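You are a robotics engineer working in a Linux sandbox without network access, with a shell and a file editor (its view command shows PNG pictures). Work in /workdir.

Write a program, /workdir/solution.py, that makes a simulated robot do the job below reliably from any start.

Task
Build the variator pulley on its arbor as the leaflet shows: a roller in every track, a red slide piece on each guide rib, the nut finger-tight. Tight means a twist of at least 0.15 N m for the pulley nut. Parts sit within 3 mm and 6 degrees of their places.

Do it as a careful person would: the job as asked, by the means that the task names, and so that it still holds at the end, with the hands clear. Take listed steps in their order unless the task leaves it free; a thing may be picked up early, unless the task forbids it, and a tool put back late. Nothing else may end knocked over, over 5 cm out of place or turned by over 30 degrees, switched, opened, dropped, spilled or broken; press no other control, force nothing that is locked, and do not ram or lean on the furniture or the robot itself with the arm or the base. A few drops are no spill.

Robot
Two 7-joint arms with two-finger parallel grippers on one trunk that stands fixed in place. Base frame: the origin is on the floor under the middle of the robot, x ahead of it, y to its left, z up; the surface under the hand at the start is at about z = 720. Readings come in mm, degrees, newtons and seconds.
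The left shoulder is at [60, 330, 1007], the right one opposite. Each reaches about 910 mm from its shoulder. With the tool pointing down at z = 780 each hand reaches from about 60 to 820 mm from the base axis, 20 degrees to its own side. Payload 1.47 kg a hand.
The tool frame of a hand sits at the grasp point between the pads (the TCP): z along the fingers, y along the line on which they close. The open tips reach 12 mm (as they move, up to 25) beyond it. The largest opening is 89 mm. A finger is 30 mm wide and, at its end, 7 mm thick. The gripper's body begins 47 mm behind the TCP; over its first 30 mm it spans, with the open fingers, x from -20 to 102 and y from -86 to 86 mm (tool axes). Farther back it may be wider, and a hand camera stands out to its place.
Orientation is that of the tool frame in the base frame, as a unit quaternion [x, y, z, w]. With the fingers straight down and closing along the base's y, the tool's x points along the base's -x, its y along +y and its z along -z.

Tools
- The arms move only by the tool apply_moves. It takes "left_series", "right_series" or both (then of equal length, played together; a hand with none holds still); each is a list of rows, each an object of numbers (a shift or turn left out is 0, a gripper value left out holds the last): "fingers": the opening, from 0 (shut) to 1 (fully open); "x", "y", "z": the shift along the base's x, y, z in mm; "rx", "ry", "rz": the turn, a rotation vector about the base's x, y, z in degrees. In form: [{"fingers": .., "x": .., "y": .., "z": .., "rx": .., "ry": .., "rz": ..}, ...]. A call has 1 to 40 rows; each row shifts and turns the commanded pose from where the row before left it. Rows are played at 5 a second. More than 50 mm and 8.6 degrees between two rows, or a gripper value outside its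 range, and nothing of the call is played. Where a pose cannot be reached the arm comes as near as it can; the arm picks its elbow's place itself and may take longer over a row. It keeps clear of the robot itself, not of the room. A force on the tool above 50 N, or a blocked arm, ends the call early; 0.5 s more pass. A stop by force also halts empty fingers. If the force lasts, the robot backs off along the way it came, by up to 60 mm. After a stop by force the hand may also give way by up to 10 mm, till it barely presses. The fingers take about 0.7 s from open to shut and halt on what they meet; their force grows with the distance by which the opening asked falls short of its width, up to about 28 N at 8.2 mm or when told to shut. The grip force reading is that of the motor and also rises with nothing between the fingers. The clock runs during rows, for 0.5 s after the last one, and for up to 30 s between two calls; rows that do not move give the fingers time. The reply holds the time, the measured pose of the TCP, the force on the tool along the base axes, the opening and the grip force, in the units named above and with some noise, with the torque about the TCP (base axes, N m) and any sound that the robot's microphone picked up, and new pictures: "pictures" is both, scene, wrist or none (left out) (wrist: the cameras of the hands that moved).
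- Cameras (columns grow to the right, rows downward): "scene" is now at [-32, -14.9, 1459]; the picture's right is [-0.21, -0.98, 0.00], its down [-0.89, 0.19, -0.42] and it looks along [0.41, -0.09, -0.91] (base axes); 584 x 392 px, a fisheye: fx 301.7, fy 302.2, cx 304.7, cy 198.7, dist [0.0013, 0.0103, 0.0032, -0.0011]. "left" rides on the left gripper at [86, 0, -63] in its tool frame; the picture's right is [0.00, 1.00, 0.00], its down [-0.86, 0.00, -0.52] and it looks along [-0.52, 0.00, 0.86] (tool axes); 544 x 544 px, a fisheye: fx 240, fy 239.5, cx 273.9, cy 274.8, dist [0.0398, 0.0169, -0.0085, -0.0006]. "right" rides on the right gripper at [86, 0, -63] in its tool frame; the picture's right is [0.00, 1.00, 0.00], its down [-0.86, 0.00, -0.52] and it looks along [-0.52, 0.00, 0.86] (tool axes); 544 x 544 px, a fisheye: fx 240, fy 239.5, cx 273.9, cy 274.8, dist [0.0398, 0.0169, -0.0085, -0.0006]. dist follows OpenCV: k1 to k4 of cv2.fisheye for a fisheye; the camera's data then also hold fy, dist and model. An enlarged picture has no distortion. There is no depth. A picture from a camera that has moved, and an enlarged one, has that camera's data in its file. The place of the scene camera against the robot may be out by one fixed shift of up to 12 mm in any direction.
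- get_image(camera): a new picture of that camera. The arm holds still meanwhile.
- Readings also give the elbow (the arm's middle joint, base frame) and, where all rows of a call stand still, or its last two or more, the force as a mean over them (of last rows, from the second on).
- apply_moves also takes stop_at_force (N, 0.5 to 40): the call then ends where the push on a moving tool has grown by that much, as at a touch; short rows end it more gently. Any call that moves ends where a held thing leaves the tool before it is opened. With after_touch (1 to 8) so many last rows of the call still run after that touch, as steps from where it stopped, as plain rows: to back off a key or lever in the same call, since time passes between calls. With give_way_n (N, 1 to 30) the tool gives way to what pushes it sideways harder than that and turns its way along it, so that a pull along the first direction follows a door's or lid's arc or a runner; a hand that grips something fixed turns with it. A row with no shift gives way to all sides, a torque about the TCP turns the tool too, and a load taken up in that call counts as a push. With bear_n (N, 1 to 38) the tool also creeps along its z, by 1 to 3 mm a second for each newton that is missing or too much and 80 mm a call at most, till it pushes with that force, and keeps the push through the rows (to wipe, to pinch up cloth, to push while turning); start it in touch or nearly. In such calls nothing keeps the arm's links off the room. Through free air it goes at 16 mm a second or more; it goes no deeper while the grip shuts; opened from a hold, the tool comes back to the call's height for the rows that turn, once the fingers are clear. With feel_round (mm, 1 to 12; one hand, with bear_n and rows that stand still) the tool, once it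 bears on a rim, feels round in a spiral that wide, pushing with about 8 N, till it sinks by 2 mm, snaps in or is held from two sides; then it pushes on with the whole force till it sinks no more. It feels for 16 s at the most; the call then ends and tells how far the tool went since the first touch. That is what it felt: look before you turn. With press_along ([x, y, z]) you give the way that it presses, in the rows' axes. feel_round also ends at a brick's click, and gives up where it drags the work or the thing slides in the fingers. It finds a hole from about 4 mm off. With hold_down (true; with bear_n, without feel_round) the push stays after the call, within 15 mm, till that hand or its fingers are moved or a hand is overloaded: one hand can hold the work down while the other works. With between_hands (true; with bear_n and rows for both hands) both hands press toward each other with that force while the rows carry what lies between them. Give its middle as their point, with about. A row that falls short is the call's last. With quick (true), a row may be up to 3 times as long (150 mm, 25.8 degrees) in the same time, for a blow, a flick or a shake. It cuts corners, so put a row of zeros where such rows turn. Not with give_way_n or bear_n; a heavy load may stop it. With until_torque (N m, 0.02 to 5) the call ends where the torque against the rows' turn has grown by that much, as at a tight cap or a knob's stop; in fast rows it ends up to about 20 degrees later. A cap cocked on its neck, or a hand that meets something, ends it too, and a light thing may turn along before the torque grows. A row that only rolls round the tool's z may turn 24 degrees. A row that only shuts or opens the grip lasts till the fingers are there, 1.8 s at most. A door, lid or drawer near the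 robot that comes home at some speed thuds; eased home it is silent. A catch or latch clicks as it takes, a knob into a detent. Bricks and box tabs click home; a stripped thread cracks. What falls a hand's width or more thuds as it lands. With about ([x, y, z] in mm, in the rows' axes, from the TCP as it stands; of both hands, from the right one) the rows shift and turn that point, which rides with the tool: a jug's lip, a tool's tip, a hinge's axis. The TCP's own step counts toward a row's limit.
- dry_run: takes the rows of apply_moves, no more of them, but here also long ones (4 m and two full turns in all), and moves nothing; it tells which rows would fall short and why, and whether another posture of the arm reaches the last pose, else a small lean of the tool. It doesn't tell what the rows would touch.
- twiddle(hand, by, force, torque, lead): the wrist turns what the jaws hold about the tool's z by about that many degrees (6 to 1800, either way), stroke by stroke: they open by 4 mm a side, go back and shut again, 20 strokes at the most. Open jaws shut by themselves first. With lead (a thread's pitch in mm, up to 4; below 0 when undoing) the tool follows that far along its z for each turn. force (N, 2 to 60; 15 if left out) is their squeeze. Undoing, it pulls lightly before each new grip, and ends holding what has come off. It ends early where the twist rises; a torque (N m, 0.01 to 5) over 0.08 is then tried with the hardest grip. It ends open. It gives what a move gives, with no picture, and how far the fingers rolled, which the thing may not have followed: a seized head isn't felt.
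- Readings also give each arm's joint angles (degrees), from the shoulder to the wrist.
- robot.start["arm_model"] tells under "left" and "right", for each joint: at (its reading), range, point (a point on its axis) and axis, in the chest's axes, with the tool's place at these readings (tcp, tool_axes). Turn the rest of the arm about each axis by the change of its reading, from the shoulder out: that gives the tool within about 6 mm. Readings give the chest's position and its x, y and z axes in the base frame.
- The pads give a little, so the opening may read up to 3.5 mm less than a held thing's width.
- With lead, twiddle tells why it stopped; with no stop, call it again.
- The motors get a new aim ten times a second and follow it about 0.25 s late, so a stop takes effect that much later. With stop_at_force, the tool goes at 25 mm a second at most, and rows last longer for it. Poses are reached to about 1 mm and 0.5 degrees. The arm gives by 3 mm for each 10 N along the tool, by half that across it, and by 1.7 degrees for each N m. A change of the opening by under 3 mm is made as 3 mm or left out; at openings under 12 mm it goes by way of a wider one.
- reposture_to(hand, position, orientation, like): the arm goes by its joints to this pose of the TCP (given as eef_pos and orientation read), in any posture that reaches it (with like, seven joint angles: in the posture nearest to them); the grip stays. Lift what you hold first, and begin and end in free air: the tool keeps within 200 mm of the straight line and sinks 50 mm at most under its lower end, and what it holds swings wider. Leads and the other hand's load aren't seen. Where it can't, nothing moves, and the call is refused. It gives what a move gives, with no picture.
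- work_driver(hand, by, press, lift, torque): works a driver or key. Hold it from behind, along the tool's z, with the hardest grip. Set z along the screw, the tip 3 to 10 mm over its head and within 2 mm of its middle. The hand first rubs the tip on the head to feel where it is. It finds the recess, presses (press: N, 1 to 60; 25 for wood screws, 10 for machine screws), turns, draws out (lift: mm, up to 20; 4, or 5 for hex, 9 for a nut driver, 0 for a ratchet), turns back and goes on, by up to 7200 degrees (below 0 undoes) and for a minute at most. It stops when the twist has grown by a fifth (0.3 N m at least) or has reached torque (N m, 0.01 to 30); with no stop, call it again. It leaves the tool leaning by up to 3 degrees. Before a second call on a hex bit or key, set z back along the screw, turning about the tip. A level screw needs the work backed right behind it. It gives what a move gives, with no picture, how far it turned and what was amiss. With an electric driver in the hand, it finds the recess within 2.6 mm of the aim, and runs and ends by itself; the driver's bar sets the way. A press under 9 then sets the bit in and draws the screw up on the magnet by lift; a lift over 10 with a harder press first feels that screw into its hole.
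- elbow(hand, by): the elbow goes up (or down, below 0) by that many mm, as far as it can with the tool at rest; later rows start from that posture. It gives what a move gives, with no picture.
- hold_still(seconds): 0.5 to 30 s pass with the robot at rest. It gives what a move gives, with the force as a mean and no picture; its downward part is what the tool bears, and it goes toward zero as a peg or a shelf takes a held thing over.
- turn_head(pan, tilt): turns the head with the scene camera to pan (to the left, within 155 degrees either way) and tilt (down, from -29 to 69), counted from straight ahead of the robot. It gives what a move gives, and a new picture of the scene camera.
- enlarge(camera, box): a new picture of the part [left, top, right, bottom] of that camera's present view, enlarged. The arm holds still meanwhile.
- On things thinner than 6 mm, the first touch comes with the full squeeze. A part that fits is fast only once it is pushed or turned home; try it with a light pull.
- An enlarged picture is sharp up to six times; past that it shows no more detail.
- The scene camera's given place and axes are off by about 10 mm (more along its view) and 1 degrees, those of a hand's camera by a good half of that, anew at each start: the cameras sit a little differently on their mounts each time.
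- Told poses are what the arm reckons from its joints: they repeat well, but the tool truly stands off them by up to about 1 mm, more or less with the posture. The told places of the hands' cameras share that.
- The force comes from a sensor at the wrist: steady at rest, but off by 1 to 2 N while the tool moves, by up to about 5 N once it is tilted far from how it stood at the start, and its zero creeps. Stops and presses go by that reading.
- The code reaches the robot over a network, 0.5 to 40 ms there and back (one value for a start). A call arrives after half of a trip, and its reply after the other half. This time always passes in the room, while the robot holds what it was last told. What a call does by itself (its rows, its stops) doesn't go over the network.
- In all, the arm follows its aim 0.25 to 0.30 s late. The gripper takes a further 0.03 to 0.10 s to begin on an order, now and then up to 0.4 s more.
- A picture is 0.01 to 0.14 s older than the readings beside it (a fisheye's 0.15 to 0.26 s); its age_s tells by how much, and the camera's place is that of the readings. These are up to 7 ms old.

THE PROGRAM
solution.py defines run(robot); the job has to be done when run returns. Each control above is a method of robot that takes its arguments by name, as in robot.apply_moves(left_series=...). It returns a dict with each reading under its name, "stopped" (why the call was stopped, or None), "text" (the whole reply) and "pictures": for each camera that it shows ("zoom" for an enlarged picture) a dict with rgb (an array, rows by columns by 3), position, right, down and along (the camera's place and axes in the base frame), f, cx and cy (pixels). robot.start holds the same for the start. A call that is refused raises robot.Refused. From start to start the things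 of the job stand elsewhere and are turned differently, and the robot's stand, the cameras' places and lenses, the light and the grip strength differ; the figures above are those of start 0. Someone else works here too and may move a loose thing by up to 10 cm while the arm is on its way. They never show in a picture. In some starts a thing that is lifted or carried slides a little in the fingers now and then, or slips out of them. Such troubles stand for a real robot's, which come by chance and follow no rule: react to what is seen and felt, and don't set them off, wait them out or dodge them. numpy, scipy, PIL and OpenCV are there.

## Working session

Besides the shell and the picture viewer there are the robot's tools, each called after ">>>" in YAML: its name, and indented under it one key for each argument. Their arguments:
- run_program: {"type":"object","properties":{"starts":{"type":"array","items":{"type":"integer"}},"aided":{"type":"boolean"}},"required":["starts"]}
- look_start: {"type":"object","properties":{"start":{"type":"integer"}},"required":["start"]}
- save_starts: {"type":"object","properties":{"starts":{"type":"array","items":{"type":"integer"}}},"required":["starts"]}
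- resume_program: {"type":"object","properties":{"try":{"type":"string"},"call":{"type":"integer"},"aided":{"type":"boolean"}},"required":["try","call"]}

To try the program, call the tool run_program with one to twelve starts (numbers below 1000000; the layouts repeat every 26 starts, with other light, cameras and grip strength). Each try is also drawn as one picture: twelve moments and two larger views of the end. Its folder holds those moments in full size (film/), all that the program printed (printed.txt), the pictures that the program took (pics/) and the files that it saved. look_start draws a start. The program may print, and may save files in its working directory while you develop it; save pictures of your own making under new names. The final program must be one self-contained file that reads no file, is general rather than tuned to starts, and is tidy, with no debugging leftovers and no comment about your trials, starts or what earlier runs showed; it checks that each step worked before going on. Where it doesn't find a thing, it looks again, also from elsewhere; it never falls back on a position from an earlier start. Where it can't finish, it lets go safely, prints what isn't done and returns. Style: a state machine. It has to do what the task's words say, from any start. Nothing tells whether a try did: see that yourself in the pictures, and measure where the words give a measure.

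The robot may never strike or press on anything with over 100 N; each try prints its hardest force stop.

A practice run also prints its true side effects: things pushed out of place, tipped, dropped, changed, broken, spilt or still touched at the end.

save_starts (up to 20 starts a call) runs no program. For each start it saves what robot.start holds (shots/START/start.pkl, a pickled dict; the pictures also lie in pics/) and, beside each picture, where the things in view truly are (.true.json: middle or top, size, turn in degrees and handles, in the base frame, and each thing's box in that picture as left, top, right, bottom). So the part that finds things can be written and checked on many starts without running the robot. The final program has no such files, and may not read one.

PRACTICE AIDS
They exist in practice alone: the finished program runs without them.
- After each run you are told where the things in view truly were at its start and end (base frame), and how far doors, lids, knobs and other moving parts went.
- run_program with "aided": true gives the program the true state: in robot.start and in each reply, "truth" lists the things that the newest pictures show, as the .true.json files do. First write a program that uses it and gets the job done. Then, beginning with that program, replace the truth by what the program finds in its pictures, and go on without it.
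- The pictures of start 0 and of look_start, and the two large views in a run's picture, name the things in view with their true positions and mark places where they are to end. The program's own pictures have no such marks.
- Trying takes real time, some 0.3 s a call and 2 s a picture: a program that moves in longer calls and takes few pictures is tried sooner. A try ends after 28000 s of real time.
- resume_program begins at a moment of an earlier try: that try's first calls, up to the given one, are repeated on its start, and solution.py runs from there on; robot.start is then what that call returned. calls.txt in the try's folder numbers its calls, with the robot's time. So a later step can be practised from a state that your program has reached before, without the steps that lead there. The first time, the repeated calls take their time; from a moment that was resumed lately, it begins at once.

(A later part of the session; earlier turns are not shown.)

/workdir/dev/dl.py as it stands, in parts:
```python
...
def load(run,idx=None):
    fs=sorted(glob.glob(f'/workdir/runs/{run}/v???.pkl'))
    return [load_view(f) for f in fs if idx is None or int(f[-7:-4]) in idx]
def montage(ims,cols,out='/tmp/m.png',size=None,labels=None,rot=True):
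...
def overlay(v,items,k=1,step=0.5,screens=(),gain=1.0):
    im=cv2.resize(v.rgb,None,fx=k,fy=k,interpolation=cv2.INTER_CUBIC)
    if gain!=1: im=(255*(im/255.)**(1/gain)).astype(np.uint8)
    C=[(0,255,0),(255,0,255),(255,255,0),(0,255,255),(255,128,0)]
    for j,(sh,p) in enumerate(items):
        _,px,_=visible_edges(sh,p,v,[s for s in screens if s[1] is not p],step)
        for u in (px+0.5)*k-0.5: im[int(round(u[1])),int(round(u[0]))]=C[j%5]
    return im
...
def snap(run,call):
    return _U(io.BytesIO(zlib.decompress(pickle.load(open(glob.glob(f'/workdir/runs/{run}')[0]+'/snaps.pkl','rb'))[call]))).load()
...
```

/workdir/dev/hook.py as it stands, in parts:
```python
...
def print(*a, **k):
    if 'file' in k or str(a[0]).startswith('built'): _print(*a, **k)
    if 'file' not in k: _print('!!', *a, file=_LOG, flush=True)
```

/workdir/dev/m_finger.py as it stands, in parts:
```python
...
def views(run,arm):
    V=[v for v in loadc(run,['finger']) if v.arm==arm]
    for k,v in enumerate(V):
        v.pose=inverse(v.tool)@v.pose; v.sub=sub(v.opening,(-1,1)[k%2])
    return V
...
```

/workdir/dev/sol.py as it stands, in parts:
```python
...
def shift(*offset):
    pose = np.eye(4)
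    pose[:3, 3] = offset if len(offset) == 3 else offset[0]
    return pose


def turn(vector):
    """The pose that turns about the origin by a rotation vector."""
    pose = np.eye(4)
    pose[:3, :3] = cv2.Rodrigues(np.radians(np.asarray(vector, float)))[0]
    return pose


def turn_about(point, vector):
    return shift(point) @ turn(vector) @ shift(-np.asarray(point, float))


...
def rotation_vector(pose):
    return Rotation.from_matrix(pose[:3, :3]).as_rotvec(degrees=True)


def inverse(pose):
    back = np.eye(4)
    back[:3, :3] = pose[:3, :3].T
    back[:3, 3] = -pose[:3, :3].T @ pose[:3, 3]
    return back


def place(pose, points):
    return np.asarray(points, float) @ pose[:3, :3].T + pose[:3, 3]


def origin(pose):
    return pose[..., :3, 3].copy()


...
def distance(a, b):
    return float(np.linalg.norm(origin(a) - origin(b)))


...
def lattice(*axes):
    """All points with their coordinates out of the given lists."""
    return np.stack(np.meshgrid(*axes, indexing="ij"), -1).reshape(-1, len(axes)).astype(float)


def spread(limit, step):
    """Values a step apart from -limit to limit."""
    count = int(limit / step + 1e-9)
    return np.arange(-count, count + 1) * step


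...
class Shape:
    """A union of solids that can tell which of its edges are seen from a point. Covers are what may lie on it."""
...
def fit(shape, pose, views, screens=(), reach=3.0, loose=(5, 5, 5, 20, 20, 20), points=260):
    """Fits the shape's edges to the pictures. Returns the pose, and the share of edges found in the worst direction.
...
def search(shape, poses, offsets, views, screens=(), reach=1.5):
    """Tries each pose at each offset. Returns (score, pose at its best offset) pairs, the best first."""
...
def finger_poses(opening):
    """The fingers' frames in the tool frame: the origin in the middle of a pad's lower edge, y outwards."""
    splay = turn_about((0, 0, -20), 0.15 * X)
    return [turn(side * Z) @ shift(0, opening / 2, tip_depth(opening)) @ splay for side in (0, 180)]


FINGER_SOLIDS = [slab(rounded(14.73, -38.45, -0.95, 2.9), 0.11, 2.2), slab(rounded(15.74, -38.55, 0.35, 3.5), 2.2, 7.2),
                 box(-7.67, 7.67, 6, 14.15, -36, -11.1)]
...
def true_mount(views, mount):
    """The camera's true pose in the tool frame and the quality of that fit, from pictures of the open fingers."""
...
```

View /tmp/m.png

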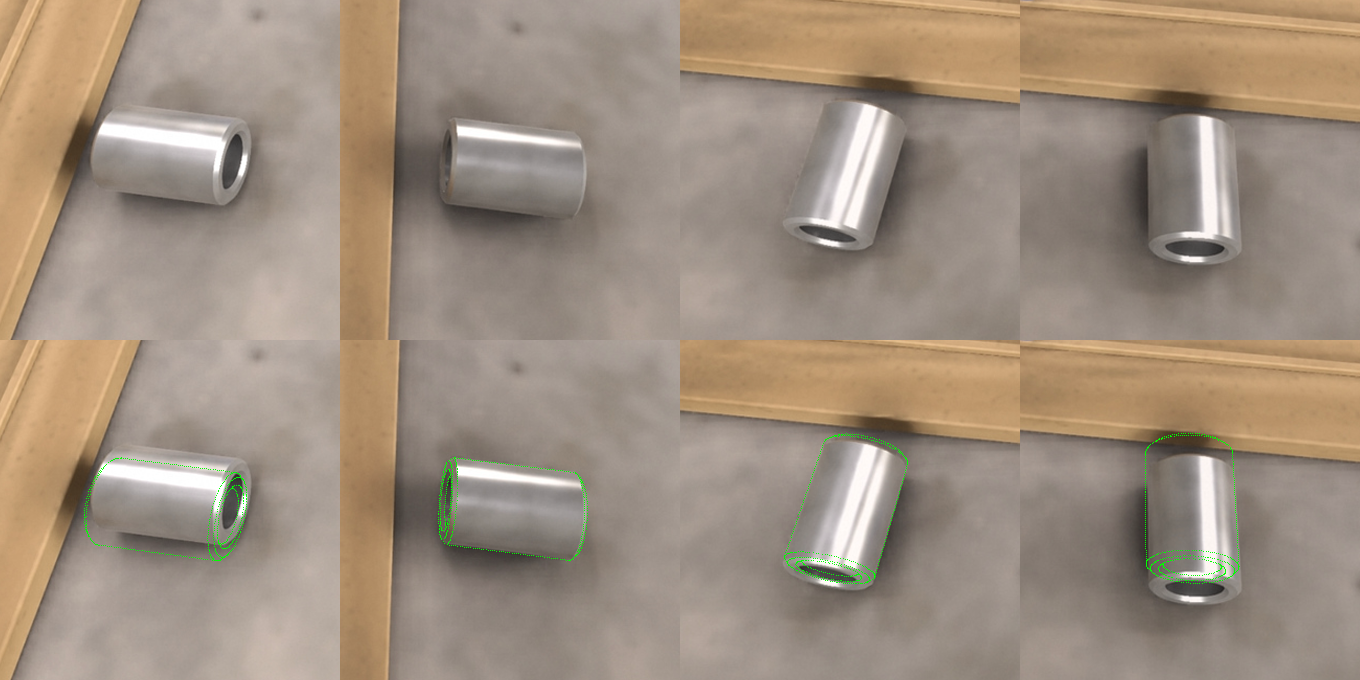

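```bash
cd /workdir; sed -n 1,16p runs/036_start212/log.txt | cut -c1-200; cat dev/src/25_hand.py; grep -n "def calibrate" -A28 dev/src/30_arm.py; grep -h "mount" runs/03[056]_*/log.txt | cut -c1-120
```

```text
== PREPARE washer 0 call 0 clock 0 real 0
   view 1 call 4 [ 438. -452. 1004.]
   view 2 call 5 [ 361. -408. 1004.]
   mount d[-6.41 2.66 -0.97] r[-0.4 0.5 0.0] 0.47
   view 3 call 9 [ 361.  408. 1004.]
   view 4 call 10 [ 438.  452. 1003.]
   mount d[0.10 6.80 -2.56] r[0.5 -0.2 1.0] 0.30
== SURVEY washer 0 call 10 clock 15.2 real 17
   leads teal(652,109)1.6 wood(638,-120)1.9 wood(677,312)1.2
   view 6 call 16 [ 638. -120.  728.]
   view 7 call 19 [ 638. -120.  728.]
   locate roller board [617. -95. 728.] [620.1 -92.9 719.0] tilt 0.2 yaw -5.7 score 0.69 t 0.4
   locate pulley board [617. -95. 728.] [619.3 -102.0 717.6] tilt 0.0 yaw -5.8 score 0.33 t 0.3
   leads teal(652,109)1.6 wood(677,312)1.2 orange(651,-112)1.3
   view 8 call 23 [677. 312. 728.]
   view 9 call 26 [677. 312. 728.]
# ---------------------------------------------------------------- the hand

FULL_OPENING, PAD_HALF = 88.8, 15.0


def tip_depth(opening):
    """How far the finger tips reach beyond the tool's origin: they swing on 55 mm links."""
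    return math.sqrt(55.0 ** 2 - (opening / 2 - 8.9) ** 2) - 29.9


def rounded(half_width, z0, z1, radius):
    """The outline of a rectangle with rounded corners."""
    x, low, high = half_width - radius, z0 + radius, z1 - radius
    return [np.add(centre, radius * heading(90 * k + 30 * i)[:2])
            for k, centre in enumerate(((x, high), (-x, high), (-x, low), (x, low))) for i in range(4)]


def finger_poses(opening):
    """The fingers' frames in the tool frame: the origin in the middle of a pad's lower edge, y outwards."""
    splay = turn_about((0, 0, -20), 0.15 * X)
    return [turn(side * Z) @ shift(0, opening / 2, tip_depth(opening)) @ splay for side in (0, 180)]


FINGER_SOLIDS = [slab(rounded(14.73, -38.45, -0.95, 2.9), 0.11, 2.2), slab(rounded(15.74, -38.55, 0.35, 3.5), 2.2, 7.2),
                 box(-7.67, 7.67, 6, 14.15, -36, -11.1)]
FINGER_SCREEN = Shape(box(-16.2, 16.2, -0.35, 7.8, -40, 0.8), box(-8.3, 8.3, 6, 15, -40, -10.5), box(-15, 15, 2, 36, -75, -38))


def hand_screens(view):
    """What of its own hand, and of the part in it, is in a camera's way."""
    if view.tool is None:
        return []
    load = [(view.load.kind.shape, view.tool @ view.load.pose)] if view.load else []
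    return load + [(FINGER_SCREEN, view.tool @ pose) for pose in finger_poses(view.opening)]


def true_mount(views, mount):
    """The camera's true pose in the tool frame and the quality of that fit, from pictures of the open fingers."""
    fingers = Shape(*[place(pose, faces) for pose in finger_poses(views[0].opening) for faces in FINGER_SOLIDS])
    for view in views:
        view.pose, view.tool = mount, None
    offsets = lattice(spread(14, 1.4), spread(14, 1.4), spread(24, 3)) @ mount[:3, :3].T
    pose = search(fingers, [np.eye(4)], offsets, views, reach=2.0)[0][1]
    pose, score = fit(fingers, pose, views, reach=2.0, loose=(5, 5, 5, 1, 1, 1), points=1500)
    return inverse(pose) @ mount, score


def shell(x0, x1, y0, y1, z0, z1, step):
    """Points at most a step apart on the faces of a box."""
    low, high = (x0, y0, z0), (x1, y1, z1)
    points = lattice(*[np.linspace(a, b, math.ceil((b - a) / step) + 1) for a, b in zip(low, high)])
    return points[((points == low) | (points == high)).any(1)]


@lru_cache
def hand_points(opening, coarse=1):
    """Points on the fingers and on the rest of the hand, in the tool frame."""
    finger = np.r_[shell(-15.3, 15.3, 0, 7.2, -16, 0, 2.6 * coarse), shell(-15.3, 15.3, 0, 7.2, -38, -20, 4 * coarse),
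                   shell(-8, 8, 9, 11, -9, -6, 3 * coarse), shell(-8, 8, 11, 14.2, -36, -11, 4 * coarse)]
    knuckle = shell(-16, 16, 2, 38, -70, -40, 8 * coarse)
    body = np.r_[shell(-20, 20, -84, 84, -77, -47, 12 * coarse), shell(-42, 42, -66, 66, -290, -77, 22 * coarse),
                 shell(20, 112, -26, 26, -100, -47, 12 * coarse)]
    fingers, knuckles = (np.concatenate([place(pose, part) for pose in finger_poses(opening)]) for part in (finger, knuckle))
    return fingers, np.r_[knuckles, body]
239:    def calibrate(self):
240-        """Finds the camera's true mount and colour cast."""
241-        self.rest_for()
242-        views = [self.look([place(self.pose, (0, side * FULL_OPENING / 2, -4))], 38) for side in (-1, 1)]
243-        mount, score = true_mount(views, self.mount())
244-        if score < 0.25:
245-            raise Trouble(f"the {self.name} camera does not show its fingers clearly")
246-        self.mount_error, self.grey = inverse(self.mount()) @ mount, grey_of(views)
247-
248-    def vantages(self, point, far, ahead, sides, relief, spin):
249-        """Tool poses near that spin that show a point to the camera from so far, from angles to either side."""
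250-        outwards = unit((point - self.shoulder) * [1, 1, 0])
251-        sights = [shift(-origin(self.mount()) - far * unit([-ahead, math.tan(math.radians(side)), 1])) for side in sides]
252-        twists, leans_ = lattice(spread(180, 15), [-20, -10, 0, 10, 20, 30, 40]).T
253-        poses = np.array([tool_pose(point, spin + twist, lean * np.cross(outwards, Z)) @ sights
254-                          for twist, lean in zip(twists, leans_)])
255-        costs = self.strain(poses).max(1) + np.abs(twists) / 90
256-        for i in np.argsort(costs)[:np.isfinite(costs).sum()]:
257-            if relief.hand_gaps(poses[i], FULL_OPENING, 4).min() > 15 and all(self.posture(p) is not None for p in poses[i]):
258-                return sorted(poses[i], key=lambda pose: distance(pose, self.pose))
259-        return []
   mount d[-1.14 -3.35 -6.19] r[0.1 0.1 0.3] 0.51
   mount d[2.29 0.08 2.04] r[-0.2 0.3 -0.1] 0.43
   mount d[3.00 -0.11 -8.96] r[-0.3 0.2 0.9] 0.50
   mount d[-7.28 -2.43 -8.61] r[0.2 -0.4 -0.3] 0.42
   mount d[-6.74 2.22 5.66] r[0.1 0.2 -0.1] 0.44
   mount d[2.96 -2.00 -3.43] r[-0.0 0.0 0.0] 0.44
   mount d[4.95 2.88 -0.40] r[-0.1 -0.2 -0.3] 0.46
   mount d[0.49 2.44 -13.80] r[0.3 0.6 0.4] 0.45
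   mount d[-3.30 6.48 -5.64] r[-0.2 0.1 -0.2] 0.52
   mount d[3.39 4.67 3.30] r[-0.2 -0.2 0.0] 0.42
   mount d[-2.42 -4.14 2.02] r[0.5 0.0 -0.9] 0.48
   mount d[-3.99 -6.58 20.51] r[0.0 0.0 0.2] 0.48
   mount d[2.67 -6.57 3.91] r[-0.4 -1.0 -0.1] 0.42
   mount d[-5.26 -3.52 -0.71] r[-0.6 -0.2 -0.5] 0.43
   mount d[-1.51 2.64 5.34] r[-1.2 0.5 0.4] 0.43
   mount d[2.78 -1.40 0.03] r[0.4 -0.0 -0.2] 0.46
   mount d[-1.46 -1.98 1.34] r[-0.3 -0.3 0.2] 0.46
   mount d[0.55 3.06 -1.31] r[0.4 0.1 0.0] 0.48
   mount d[4.14 4.24 -10.93] r[-0.2 -0.0 -0.1] 0.48
   mount d[2.01 -4.57 -4.99] r[-0.3 -0.1 0.4] 0.43
   mount d[-3.11 0.46 -2.12] r[-0.2 -0.1 0.3] 0.45
   mount d[0.01 -0.04 1.86] r[0.5 -0.4 0.1] 0.43
   mount d[-5.99 1.66 0.08] r[-0.1 0.2 0.5] 0.47
   mount d[-6.35 -1.38 -5.11] r[-0.0 -0.3 -0.4] 0.35
   mount d[3.28 -3.46 6.33] r[-0.4 0.3 0.0] 0.43
   mount d[2.50 -2.27 -10.24] r[-0.2 -0.2 -0.1] 0.43
   mount d[-1.89 -4.78 10.79] r[0.3 0.3 -0.3] 0.43
   mount d[-6.19 -1.27 2.45] r[-0.5 -0.2 0.3] 0.42
   mount d[-3.26 1.91 -1.04] r[0.3 0.1 -0.5] 0.48
   mount d[-2.88 2.74 1.73] r[-0.1 -0.3 -0.4] 0.42
   mount d[4.33 -3.86 -3.98] r[-0.5 -0.5 -0.8] 0.47
   mount d[-4.33 -1.12 -2.87] r[-0.3 -0.0 -0.2] 0.46
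   mount d[-2.32 2.03 -2.13] r[-0.1 -0.0 0.3] 0.49
   mount d[5.74 -0.34 -0.55] r[-0.2 0.0 0.6] 0.44
   mount d[-2.61 -5.03 -12.10] r[-0.4 0.7 -0.4] 0.46
   mount d[2.92 0.24 -2.68] r[0.3 0.3 -0.6] 0.41
   mount d[-1.73 -1.88 1.51] r[-0.1 -0.1 0.5] 0.40
   mount d[-6.39 -0.03 2.47] r[0.6 -0.2 0.2] 0.43
   mount d[-5.23 3.37 7.41] r[-0.2 0.1 0.1] 0.40
   mount d[-1.14 -2.30 -0.33] r[-0.1 -0.2 -0.2] 0.42
   mount d[-2.19 -0.13 8.04] r[0.2 0.1 -0.4] 0.42
   mount d[0.78 -3.56 -7.74] r[0.1 0.3 -0.1] 0.47
   mount d[3.76 -2.73 11.78] r[0.4 -0.7 0.2] 0.46
   mount d[6.90 -5.53 -10.93] r[-0.2 0.5 -0.1] 0.43
   mount d[3.17 -5.35 3.15] r[0.1 -0.6 -0.1] 0.41
   mount d[-4.20 0.34 -12.65] r[0.2 -0.4 -0.1] 0.48
   mount d[-2.92 -4.93 -1.49] r[-0.7 -0.0 -0.1] 0.43
   mount d[-0.82 -3.86 5.74] r[0.3 0.3 0.3] 0.40
   mount d[-6.41 2.66 -0.97] r[-0.4 0.5 0.0] 0.47
   mount d[0.10 6.80 -2.56] r[0.5 -0.2 1.0] 0.30
   mount d[1.65 2.89 12.24] r[-0.0 -0.2 0.3] 0.43
   mount d[1.55 -0.37 18.65] r[-0.1 -0.4 0.5] 0.43
   mount d[-1.70 1.42 6.84] r[-0.2 0.1 0.7] 0.44
   mount d[0.38 -5.06 16.02] r[-0.3 0.0 0.1] 0.41
   mount d[-1.20 7.16 -2.97] r[0.1 0.0 0.5] 0.52
   mount d[-2.28 -1.05 6.51] r[-0.5 -0.0 0.5] 0.41
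   mount d[1.93 1.96 -0.10] r[-0.9 0.3 -0.0] 0.41
   mount d[-1.43 2.55 0.41] r[0.1 0.1 -0.0] 0.44
   mount d[-2.46 -3.15 -4.91] r[-0.1 -0.2 0.5] 0.46
   mount d[1.41 1.50 11.95] r[-0.8 0.2 -0.2] 0.21
   mount d[0.88 2.19 10.88] r[-0.7 0.3 -0.5] 0.43
   mount d[-2.47 -3.26 -4.85] r[-0.2 -0.2 0.5] 0.47
   mount d[-0.53 2.01 5.03] r[-0.4 0.6 -0.1] 0.39
   mount d[-5.09 -0.85 2.64] r[-0.1 0.4 0.1] 0.41
   mount d[5.01 3.45 8.04] r[0.3 -0.1 0.0] 0.48
   mount d[-2.55 1.96 -7.95] r[-0.3 0.2 0.5] 0.48
   mount d[1.96 2.96 -2.36] r[0.3 0.2 -0.7] 0.45
   mount d[5.35 -1.97 -6.56] r[0.1 0.4 -0.3] 0.40
   mount d[-1.79 -6.09 -7.63] r[-0.1 0.0 -0.4] 0.46
   mount d[2.55 1.36 -6.87] r[0.1 -0.1 -0.1] 0.42
   mount d[-4.08 4.15 7.77] r[-0.2 0.2 -0.2] 0.45
   mount d[1.35 3.47 -2.16] r[0.2 0.3 0.0] 0.46
   mount d[2.33 -0.85 -4.91] r[-0.1 -0.6 0.4] 0.43
   mount d[6.45 2.36 1.21] r[-0.0 -0.0 0.0] 0.45
```

```bash
cd /workdir; cat dev/src/30_arm.py | sed -n 1,238p
```

```text
# ---------------------------------------------------------------- arms

ROW_SHIFT, ROW_TURN, TRUST = 45.0, 8.0, 0.3
LEAST_STRETCH, FULL_STRETCH, CRUISE = 295.0, 638.0, TABLE + 160
TIGHT = 0.25
UPRIGHT_POSTURE = np.array([0.0, -8.0, 0.0, 126.0, 0.0, 62.0, 0.0])


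class Trouble(Exception):
    """A step did not go as planned; the state machine takes a fresh look."""


class Knock(Trouble):
    """The arm met something where there should have been free air."""


def waypoints(start, goal, step=ROW_SHIFT):
    """Poses one row apart from start to goal."""
    (spin0, lean0), (spin1, lean1) = spin_and_lean(start), spin_and_lean(goal)
    spin = wrap(spin1 - spin0)
    swing = abs(spin) + np.linalg.norm(lean1 - lean0)
    count = max(1, math.ceil(distance(start, goal) / step), math.ceil(swing / ROW_TURN))
    return [tool_pose(origin(start) + t * (origin(goal) - origin(start)), spin0 + t * spin,
                      lean0 + t * (lean1 - lean0)) for t in np.arange(1, count + 1) / count]


class Arm:
    """One arm: its readings, a model of its joints, and its moves."""

    def __init__(self, robot, name):
        self.robot, self.name = robot, name
        model = robot.start["arm_model"][name]
        chest = np.array(robot.start["chest position"])
        self.rest = np.array(model["at"])
        self.limits = np.array(model["range"])
        self.pivots, self.axes = np.array(model["point"]) + chest, unit(model["axis"])
        self.rest_pose = shift(np.array(model["tcp"]) + chest)
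        self.rest_pose[:3, :3] = Rotation.from_matrix(np.transpose(model["tool_axes"])).as_matrix()
        self.shoulder = self.pivots[0]
        self.sense = np.sign(self.axes[0, 2])
        self.lens = robot.start["pictures"][name]
        self.read(robot.start)
        self.aim = self.pose
        self.mounts = [inverse(self.pose) @ told_pose(self.lens)]
        self.mount_error, self.grey = np.eye(4), None
        side = np.sign(self.shoulder[1])
        self.home = tool_pose((400, 430 * side, 1000), 120 * side)

    def read(self, reply):
        name = self.name
        self.pose = shift(reply[name + "_eef_pos"])
        self.pose[:3, :3] = Rotation.from_quat(reply[name + "_orientation"]).as_matrix()
        self.joints = np.array(reply[name + "_joint angles"])
        self.force = np.array(reply[name + "_force"])
        self.torque = np.array(reply[name + "_wrist_torque"])
        self.opening = reply[name + "_grip_width"]
        self.squeeze = reply[name + "_grasp_force"]
        return reply

    def forward(self, joints):
        """The tool's pose at these joint angles, and the joints' pivots and axes."""
        carried, pivots, axes = np.eye(4), np.empty((7, 3)), np.empty((7, 3))
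        for i in range(7):
            pivots[i], axes[i] = place(carried, self.pivots[i]), carried[:3, :3] @ self.axes[i]
            joint = turn((joints[i] - self.rest[i]) * self.axes[i])
            joint[:3, 3] = self.pivots[i] - joint[:3, :3] @ self.pivots[i]
            carried = carried @ joint
        return carried @ self.rest_pose, pivots, axes

    def follow(self, joints, poses):
        """The joint angles after following the poses with least joint motion; None where that fails."""
        joints = np.array(joints, float)
        for goal in poses:
            for _ in range(12):
                pose, pivots, axes = self.forward(joints)
                miss = np.r_[origin(goal) - origin(pose), 300 * np.radians(rotation_vector(goal @ inverse(pose)))]
                if np.linalg.norm(miss) < 0.7:
                    break
                jacobian = np.vstack([np.cross(axes, origin(pose) - pivots).T, 300 * axes.T])
                joints += np.degrees(jacobian.T @ np.linalg.solve(jacobian @ jacobian.T + 25 * np.eye(6), miss))
            else:
                return None
            clear = np.minimum(joints - self.limits[:, 0], self.limits[:, 1] - joints)
            if clear.min() < 2 or not 26 < joints[3] < 153 or pivots[:, 2].min() < TABLE + 85:
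                return None
        return joints

    def upright(self, goal):
        """The posture high over the bench, elbow up, from which the goal lies straight ahead."""
        bearing = azimuth(origin(goal) - 250 * goal[:3, 2] - self.shoulder)
        joints = UPRIGHT_POSTURE.copy()
        joints[0] = self.sense * np.clip(bearing, -60, 60)
        joints[6] = np.clip(self.sense * wrap(self.sense * joints[0] - spin_and_lean(goal)[0]), -170, 170)
        return joints

    def posture(self, goal):
        """The joint angles, elbow up, that reach the goal; None if it is out of reach."""
        joints = self.upright(goal)
        return self.follow(joints, waypoints(self.forward(joints)[0], goal, 90))

    def strain(self, poses):
        """How awkward tool poses are: leaning, cramped, near full stretch or near the end of the wrist's roll."""
        axis = poses[..., :3, 2]
        wrist = origin(poses) - 247 * axis - self.shoulder
        along = (wrist * axis).sum(-1)
        across = wrist - along[..., None] * axis
        stretch = np.hypot(along, np.linalg.norm(across, axis=-1) - 76)
        roll, lean = (np.degrees(np.arccos(np.clip(cosine, -1, 1)))
                      for cosine in ((unit(across) * poses[..., :3, 0]).sum(-1), -axis[..., 2]))
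        excess = np.maximum(stretch + 20 - FULL_STRETCH, (LEAST_STRETCH + 60 - stretch) / 3)
        strain = lean / 20 + np.maximum(excess, 0) / 10 + np.maximum(roll - 145, 0) / 15
        return np.where((excess < 20) & (roll < 168) & (lean < 66), strain, np.inf)

    def over(self, pose, back):
        """The pose at cruising height, drawn back so far towards the shoulder."""
        inwards = unit((self.shoulder - origin(pose)) * [1, 1, 0])
        return at(pose, np.r_[pose[:2, 3], max(CRUISE, pose[2, 3] + 25)] + back * inwards)

    def hover(self, pose):
        """A pose high over the pose, from which the arm can go down to it; None if there is none."""
        for back in (0, 15, 35):
            high = self.over(pose, back)
            joints = self.posture(high) if np.isfinite(self.strain(high)) else None
            if joints is not None:
                return None if self.follow(joints, [raised(pose, 25), pose]) is None else high
        return None

    def reposture(self, joints, split=True):
        """Moves by the joints; a way that is refused is gone in parts, with the upper arm raised first."""
        pose = self.forward(joints)[0]
        quaternion = Rotation.from_matrix(pose[:3, :3]).as_quat()
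        try:
            stop = self.read(self.robot.reposture_to(hand=self.name, position=origin(pose).tolist(),
                                                     orientation=quaternion.tolist(), like=joints.tolist()))["stopped"]
        except self.robot.Refused as refusal:
            stop = refusal
            if split:
                for between in np.linspace([self.joints[0], 0, self.joints[2], 115, *self.joints[4:]], joints, 4):
                    self.reposture(between, split=False)
                return
        self.aim = self.pose if stop else pose
        if stop:
            raise Trouble(f"the {self.name} arm could not change its posture: {stop}")

    def travel(self, goal, relief, step=ROW_SHIFT):
        """Moves high over the bench: straight if that ends in a good posture, else by the joints."""
        def clear(poses):
            return relief.hand_gaps(poses, FULL_OPENING, 4).min() > 12

        joints = self.posture(goal)
        if joints is None:
            raise Trouble(f"the {self.name} arm cannot reach {origin(goal).round()}")
        rows = waypoints(self.pose, goal)
        after = self.follow(self.joints, rows)
        if after is None or len(rows) > 14 or np.abs(after - joints).max() > 25 or not clear(rows):
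            if not clear([self.forward(between)[0] for between in np.linspace(self.joints, joints, 30)]):
                self.reposture(self.upright(self.pose))
                self.reposture(self.upright(goal))
            self.reposture(joints)
        else:
            self.go(goal, step=step)

    def play(self, poses, opening=None, **options):
        """Moves through the poses, a row each. Returns why it stopped early, or None.

        The rows are steps of the commanded pose, so the arm keeps a reckoning of that as its aim.
        """
        for first in range(0, len(poses), 40):
            rows = []
            for pose in poses[first:first + 40]:
                step = np.r_[origin(pose) - origin(self.aim), rotation_vector(pose @ inverse(self.aim))]
                rows.append(dict(zip(("x", "y", "z", "rx", "ry", "rz"), step.round(4).tolist())))
                self.aim = pose
            if opening is not None:
                rows[0]["fingers"] = float(np.clip(opening / FULL_OPENING, 0, 1))
            stop = self.read(self.robot.apply_moves(**{self.name + "_series": rows}, **options))["stopped"]
            if stop:
                return stop
        return None

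    def go(self, *goals, opening=None, step=ROW_SHIFT):
        """Moves through free air. Where the tool comes to rest corrects the reckoning of its aim a little."""
        stop = self.play([row for a, b in zip((self.aim, *goals), goals) for row in waypoints(a, b, step)], opening)
        if stop or distance(self.pose, self.aim) > 12:
            self.aim = self.pose
            stop = stop or f"the {self.name} arm fell short"
            raise Knock(stop) if "force" in stop or "blocked" in stop else Trouble(stop)
        self.aim = at(turn(TRUST * rotation_vector(self.pose @ inverse(self.aim))) @ self.aim,
                      (1 - TRUST) * origin(self.aim) + TRUST * origin(self.pose))

    def feel(self, goal, force, step=2.0):
        """Moves slowly to the goal. Returns whether it met something on the way."""
        way = unit(origin(goal) - origin(self.aim))
        met = bool(self.play(waypoints(self.aim, goal, step), stop_at_force=force))
        if met:
            self.aim = shift(way * ((origin(self.pose) - origin(goal)) @ way)) @ goal
        return met

    def feel_round(self):
        """Lets a part that bears on the end of the shaft find it, and slides it down."""
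        self.play([self.aim], bear_n=3, feel_round=3, press_along=[0, 0, -1])
        self.aim = self.pose

    def grip(self, opening):
        self.play([self.aim], opening)

    def twiddle(self, by):
        """Turns the nut along its thread. Returns how far that went down, and whether the twist rose to the one asked."""
        reply = self.read(self.robot.twiddle(hand=self.name, by=by, torque=TIGHT, lead=math.copysign(PITCH, by)))
        self.aim = self.pose
        return reply.get("fingers rolled", 0) * PITCH / 360, "torque asked" in (reply["stopped"] or "")

    def rest_for(self, seconds=0.5):
        self.read(self.robot.hold_still(seconds=seconds))

    def mount(self):
        """The camera's told pose in the tool frame."""
        mounts = np.array(self.mounts)
        mount = shift(mounts[:, :3, 3].mean(0))
        mount[:3, :3] = Rotation.from_matrix(mounts[:, :3, :3]).mean().as_matrix()
        return mount

    def look(self, points, margin=0.0):
        """An enlarged picture of the points, with a margin in mm around them."""
        camera = self.pose @ self.mount() @ self.mount_error
        local = place(inverse(camera), np.reshape(points, (-1, 3)))
        pixels = fisheye_pixels(self.lens, local)
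        half = np.ptp(pixels, axis=0).max() / 2 + margin * self.lens["f"] / np.linalg.norm(local, axis=1).min()
        half = np.clip(half, 44, 170)
        size = self.lens["rgb"].shape[1::-1]
        middle = np.clip((pixels.min(0) + pixels.max(0)) / 2, half, np.subtract(size, half + 1))
        frame = np.r_[middle - half, middle + half].round().astype(int).tolist()
        picture = self.robot.enlarge(camera=self.name, box=frame)["pictures"]["zoom"]
        view = View(picture, self.mount_error)
        self.mounts.append(inverse(self.pose) @ view.told)
        view.tool, view.opening, view.grey = view.told @ inverse(self.mount()), self.opening, self.grey
        return view
```

```bash
cd /workdir; dev/py <<'E'
vs=load('036_start212',[3,4])
tool=vs[0].tool
print(tool is None, vs[0].opening)
j=snap('036_start212',10)
arm=j.arms[0]
mount=arm.mount()
t=time.time(); m,sc=true_mount(vs,mount); print(sc,time.time()-t)
fingers = Shape(*[place(pose, faces) for pose in finger_poses(vs[0].opening) for faces in FINGER_SOLIDS])
pose=mount@inverse(m)
ims=[overlay(v,[(fingers,pose)]) for v in vs]
offsets = lattice(spread(14, 1.4), spread(14, 1.4), spread(24, 3)) @ mount[:3, :3].T
res=[]
for r in (-1.5,0,1.5):
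    p0=search(fingers,[turn_about(origin(mount),r*mount[:3,2])],offsets,vs,reach=2.0)[0]
    p,s=fit(fingers,p0[1],vs,reach=2.0,loose=(5,5,5,1,1,1),points=1500)
    p2,s2=fit(fingers,p,vs,reach=2.0,loose=(5,5,5,1,1,1),points=1500)
    e=inverse(mount)@inverse(p2)@mount
    print(r,p0[0],s,s2,origin(e),rotation_vector(e)); res.append((s2,p2))
p=max(res,key=lambda a:a[0])[1]
ims+=[overlay(v,[(fingers,p)]) for v in vs]
montage(ims,2)
E
```

```text
False 88.9
0.2943352325468487 0.21152567863464355
-1.5 0.537633228302002 0.29554581059818735 0.2987545599779248 [ 0.51  7.29 -2.71] [ 0.82 -0.43  1.02]
0 0.5477306365966796 0.2943352325468487 0.29895492989283895 [ 0.48  7.26 -2.7 ] [ 0.8  -0.42  1.02]
1.5 0.5075605392456055 0.45290150150232744 0.4535830056497566 [-1.79  5.5  -1.62] [ 0.22 -0.05 -0.26]
```

View /tmp/m.png

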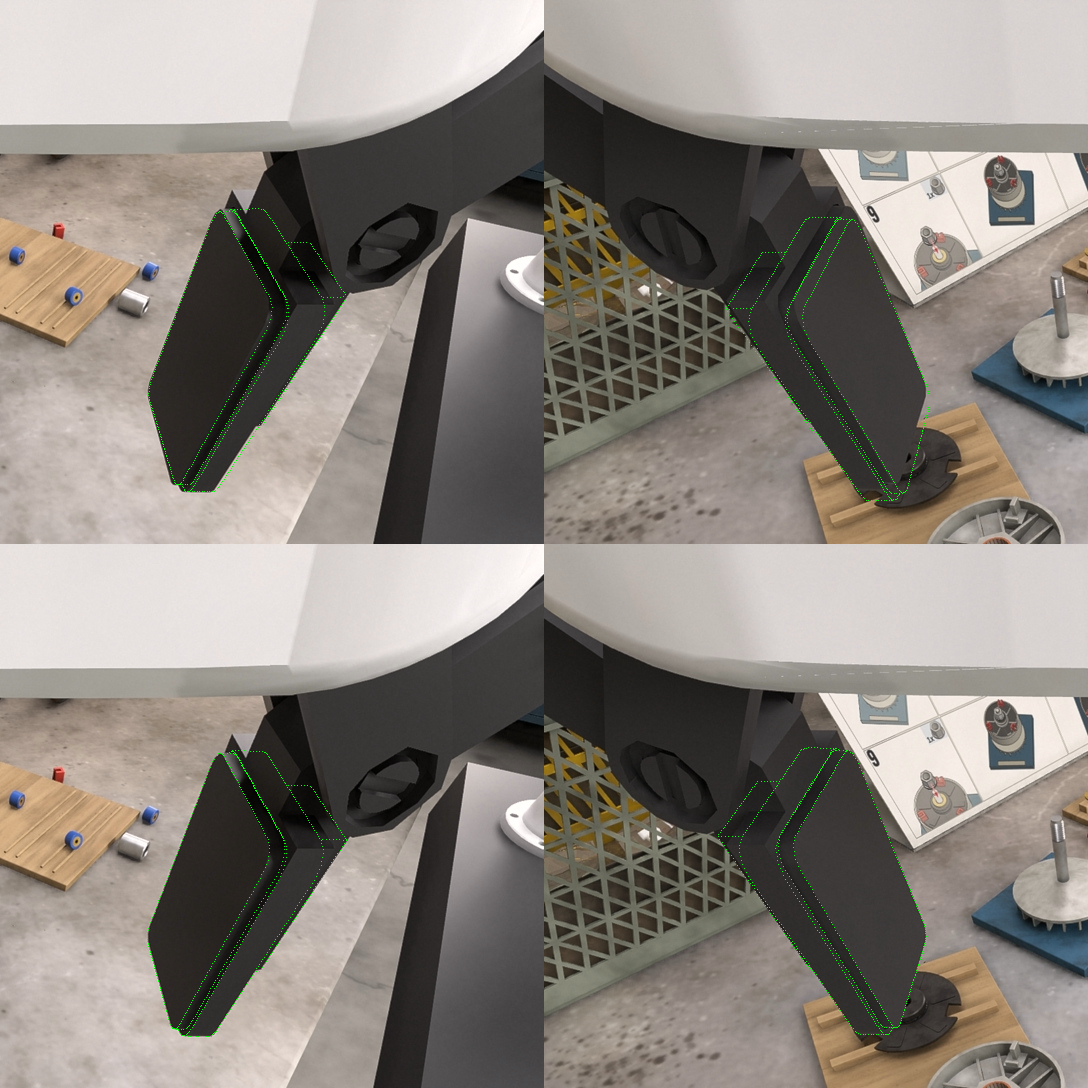

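```bash
cd /workdir; cat > dev/t_cal.py <<'E'
import re,os
def multi(views,mount):
    fingers = Shape(*[place(pose, faces) for pose in finger_poses(views[0].opening) for faces in FINGER_SOLIDS])
    for view in views:
        view.pose, view.tool = mount, None
    offsets = lattice(spread(14, 1.4), spread(14, 1.4), spread(27, 3)) @ mount[:3, :3].T
    ways=np.r_[np.zeros((1,3)),np.eye(3),-np.eye(3)]
    guesses=[p for _,p in search(fingers,[turn(1.2*w) for w in ways],offsets,views,reach=2.0)]
    out=[]
    for _ in range(3):
        fits=[fit(fingers,g,views,reach=2.0,loose=(5,5,5,1,1,1),points=1500) for g in guesses]
        pose,score=max(fits,key=lambda p:p[1])
        out.append(' '.join('%02d'%(100*s) for _,s in fits))
        guesses=[shift(1.5*w)@pose for w in ways]
    return inverse(pose)@mount,score,out
for run in sorted(glob.glob('/workdir/runs/03[0456]_start*')):
    name=os.path.basename(run)
    for idx in ([1,2],[3,4]):
        vs=load(name,idx)
        if len(vs)<2: continue
        mount=inverse(vs[0].tool)@vs[0].told
        m0,s0=true_mount(vs,mount)
        t=time.time();m,s,out=multi(vs,mount);t=time.time()-t
        d=distance(m,m0); r=np.linalg.norm(rotation_vector(inverse(m)@m0))
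        if d>0.4 or s<0.4 or min(map(int,out[0].split()))<100*s-5: print(name,idx,'%.2f %.2f d %.2f r %.2f t %.1f'%(s0,s,d,r,t),' | '.join(out),flush=True)
E
time dev/py < dev/t_cal.py
```

```text
030_start113 [1, 2] 0.42 0.42 d 0.05 r 0.03 t 0.9 41 41 41 41 41 41 27 | 41 41 41 41 41 41 41 | 41 41 41 41 41 41 41
030_start114 [1, 2] 0.43 0.43 d 0.12 r 0.07 t 1.0 27 42 42 27 42 42 27 | 42 42 42 42 42 42 42 | 42 42 42 42 42 42 42
030_start119 [1, 2] 0.45 0.45 d 0.02 r 0.01 t 1.0 44 44 44 44 26 44 44 | 44 44 44 44 44 44 44 | 44 44 44 44 44 44 44
030_start120 [3, 4] 0.35 0.35 d 0.03 r 0.01 t 0.9 34 34 34 34 34 25 35 | 34 34 34 34 34 34 34 | 34 34 34 34 34 34 34
034_start132 [1, 2] 0.48 0.48 d 0.00 r 0.00 t 0.9 47 47 30 27 47 47 21 | 47 47 47 47 47 47 47 | 47 47 47 47 47 47 47
034_start141 [3, 4] 0.38 0.38 d 0.01 r 0.01 t 1.0 37 37 37 37 37 37 37 | 37 37 37 37 37 37 23 | 37 37 37 37 37 37 22
034_start147 [3, 4] 0.44 0.43 d 0.02 r 0.01 t 1.0 43 43 27 42 43 43 43 | 43 43 43 43 43 43 43 | 43 43 43 43 43 43 43
034_start149 [3, 4] 0.40 0.40 d 0.03 r 0.01 t 0.9 40 23 40 26 40 40 40 | 40 40 40 40 40 40 40 | 40 40 40 40 40 40 40
034_start150 [1, 2] 0.48 0.48 d 0.03 r 0.02 t 0.9 48 47 48 48 48 47 25 | 48 48 48 48 48 48 48 | 48 48 48 48 48 48 48
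034_start150 [3, 4] 0.39 0.39 d 0.10 r 0.05 t 0.9 38 38 38 38 38 38 38 | 38 38 38 38 38 38 38 | 38 38 38 38 38 38 38
034_start153 [1, 2] 0.45 0.45 d 0.04 r 0.02 t 0.9 44 44 44 28 44 44 44 | 44 44 44 44 44 44 44 | 44 44 44 44 44 44 44
035_start200 [3, 4] 0.43 0.43 d 0.03 r 0.02 t 0.9 43 42 43 42 42 27 43 | 43 43 43 43 43 43 43 | 43 43 43 43 43 43 43
035_start202 [3, 4] 0.42 0.42 d 0.01 r 0.00 t 0.9 42 27 42 41 41 42 26 | 42 42 42 42 42 42 42 | 42 42 42 42 42 42 42
035_start203 [1, 2] 0.47 0.46 d 0.05 r 0.03 t 0.9 46 46 46 46 46 46 26 | 46 46 46 46 46 46 46 | 46 46 46 46 46 46 46
035_start206 [1, 2] 0.40 0.40 d 0.02 r 0.01 t 1.0 39 40 39 40 40 40 22 | 40 40 40 40 40 40 40 | 40 40 40 40 40 40 40
035_start207 [1, 2] 0.40 0.40 d 0.02 r 0.01 t 0.9 40 40 40 27 39 40 40 | 40 40 40 40 40 40 40 | 40 40 40 40 40 40 40
035_start211 [3, 4] 0.40 0.40 d 0.02 r 0.01 t 0.9 39 39 39 39 39 39 39 | 39 39 39 27 39 39 21 | 39 39 39 27 39 39 21
036_start212 [3, 4] 0.29 0.45 d 2.51 r 1.29 t 1.0 29 29 28 29 45 25 45 | 45 45 45 45 45 45 45 | 45 45 45 45 45 45 45
036_start214 [1, 2] 0.44 0.44 d 0.02 r 0.01 t 0.9 43 43 26 43 43 43 26 | 43 43 43 43 43 43 43 | 43 44 43 43 43 43 43
036_start214 [3, 4] 0.41 0.41 d 0.02 r 0.01 t 1.0 40 32 40 29 40 40 32 | 40 40 40 27 40 40 27 | 40 40 40 27 40 40 27
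036_start217 [3, 4] 0.20 0.40 d 1.35 r 0.47 t 1.0 22 40 25 20 21 26 25 | 40 40 40 40 40 40 20 | 40 40 40 40 40 40 20
036_start218 [1, 2] 0.38 0.38 d 0.04 r 0.02 t 0.9 38 38 38 38 38 38 38 | 38 38 38 38 38 38 38 | 38 38 38 38 38 38 38
036_start220 [1, 2] 0.45 0.45 d 0.04 r 0.02 t 1.0 44 44 44 44 44 44 24 | 44 44 44 44 44 44 44 | 44 44 44 44 44 44 44
036_start220 [3, 4] 0.40 0.40 d 0.05 r 0.02 t 1.0 39 39 38 38 39 39 39 | 39 39 39 39 39 39 39 | 39 39 39 39 39 39 39
036_start222 [3, 4] 0.45 0.45 d 0.02 r 0.01 t 0.9 45 45 45 29 27 45 45 | 45 45 45 45 45 45 45 | 45 45 45 45 45 45 45
036_start223 [1, 2] 0.43 0.43 d 0.05 r 0.02 t 0.9 42 42 42 42 27 42 42 | 42 42 42 42 42 42 42 | 42 42 42 42 42 42 42
036_start223 [3, 4] 0.44 0.44 d 0.00 r 0.00 t 0.9 44 44 44 43 44 28 44 | 44 44 44 44 44 44 44 | 44 44 44 44 44 44 44
real	1m49.702s
user	3m7.288s
sys	0m2.541s
```

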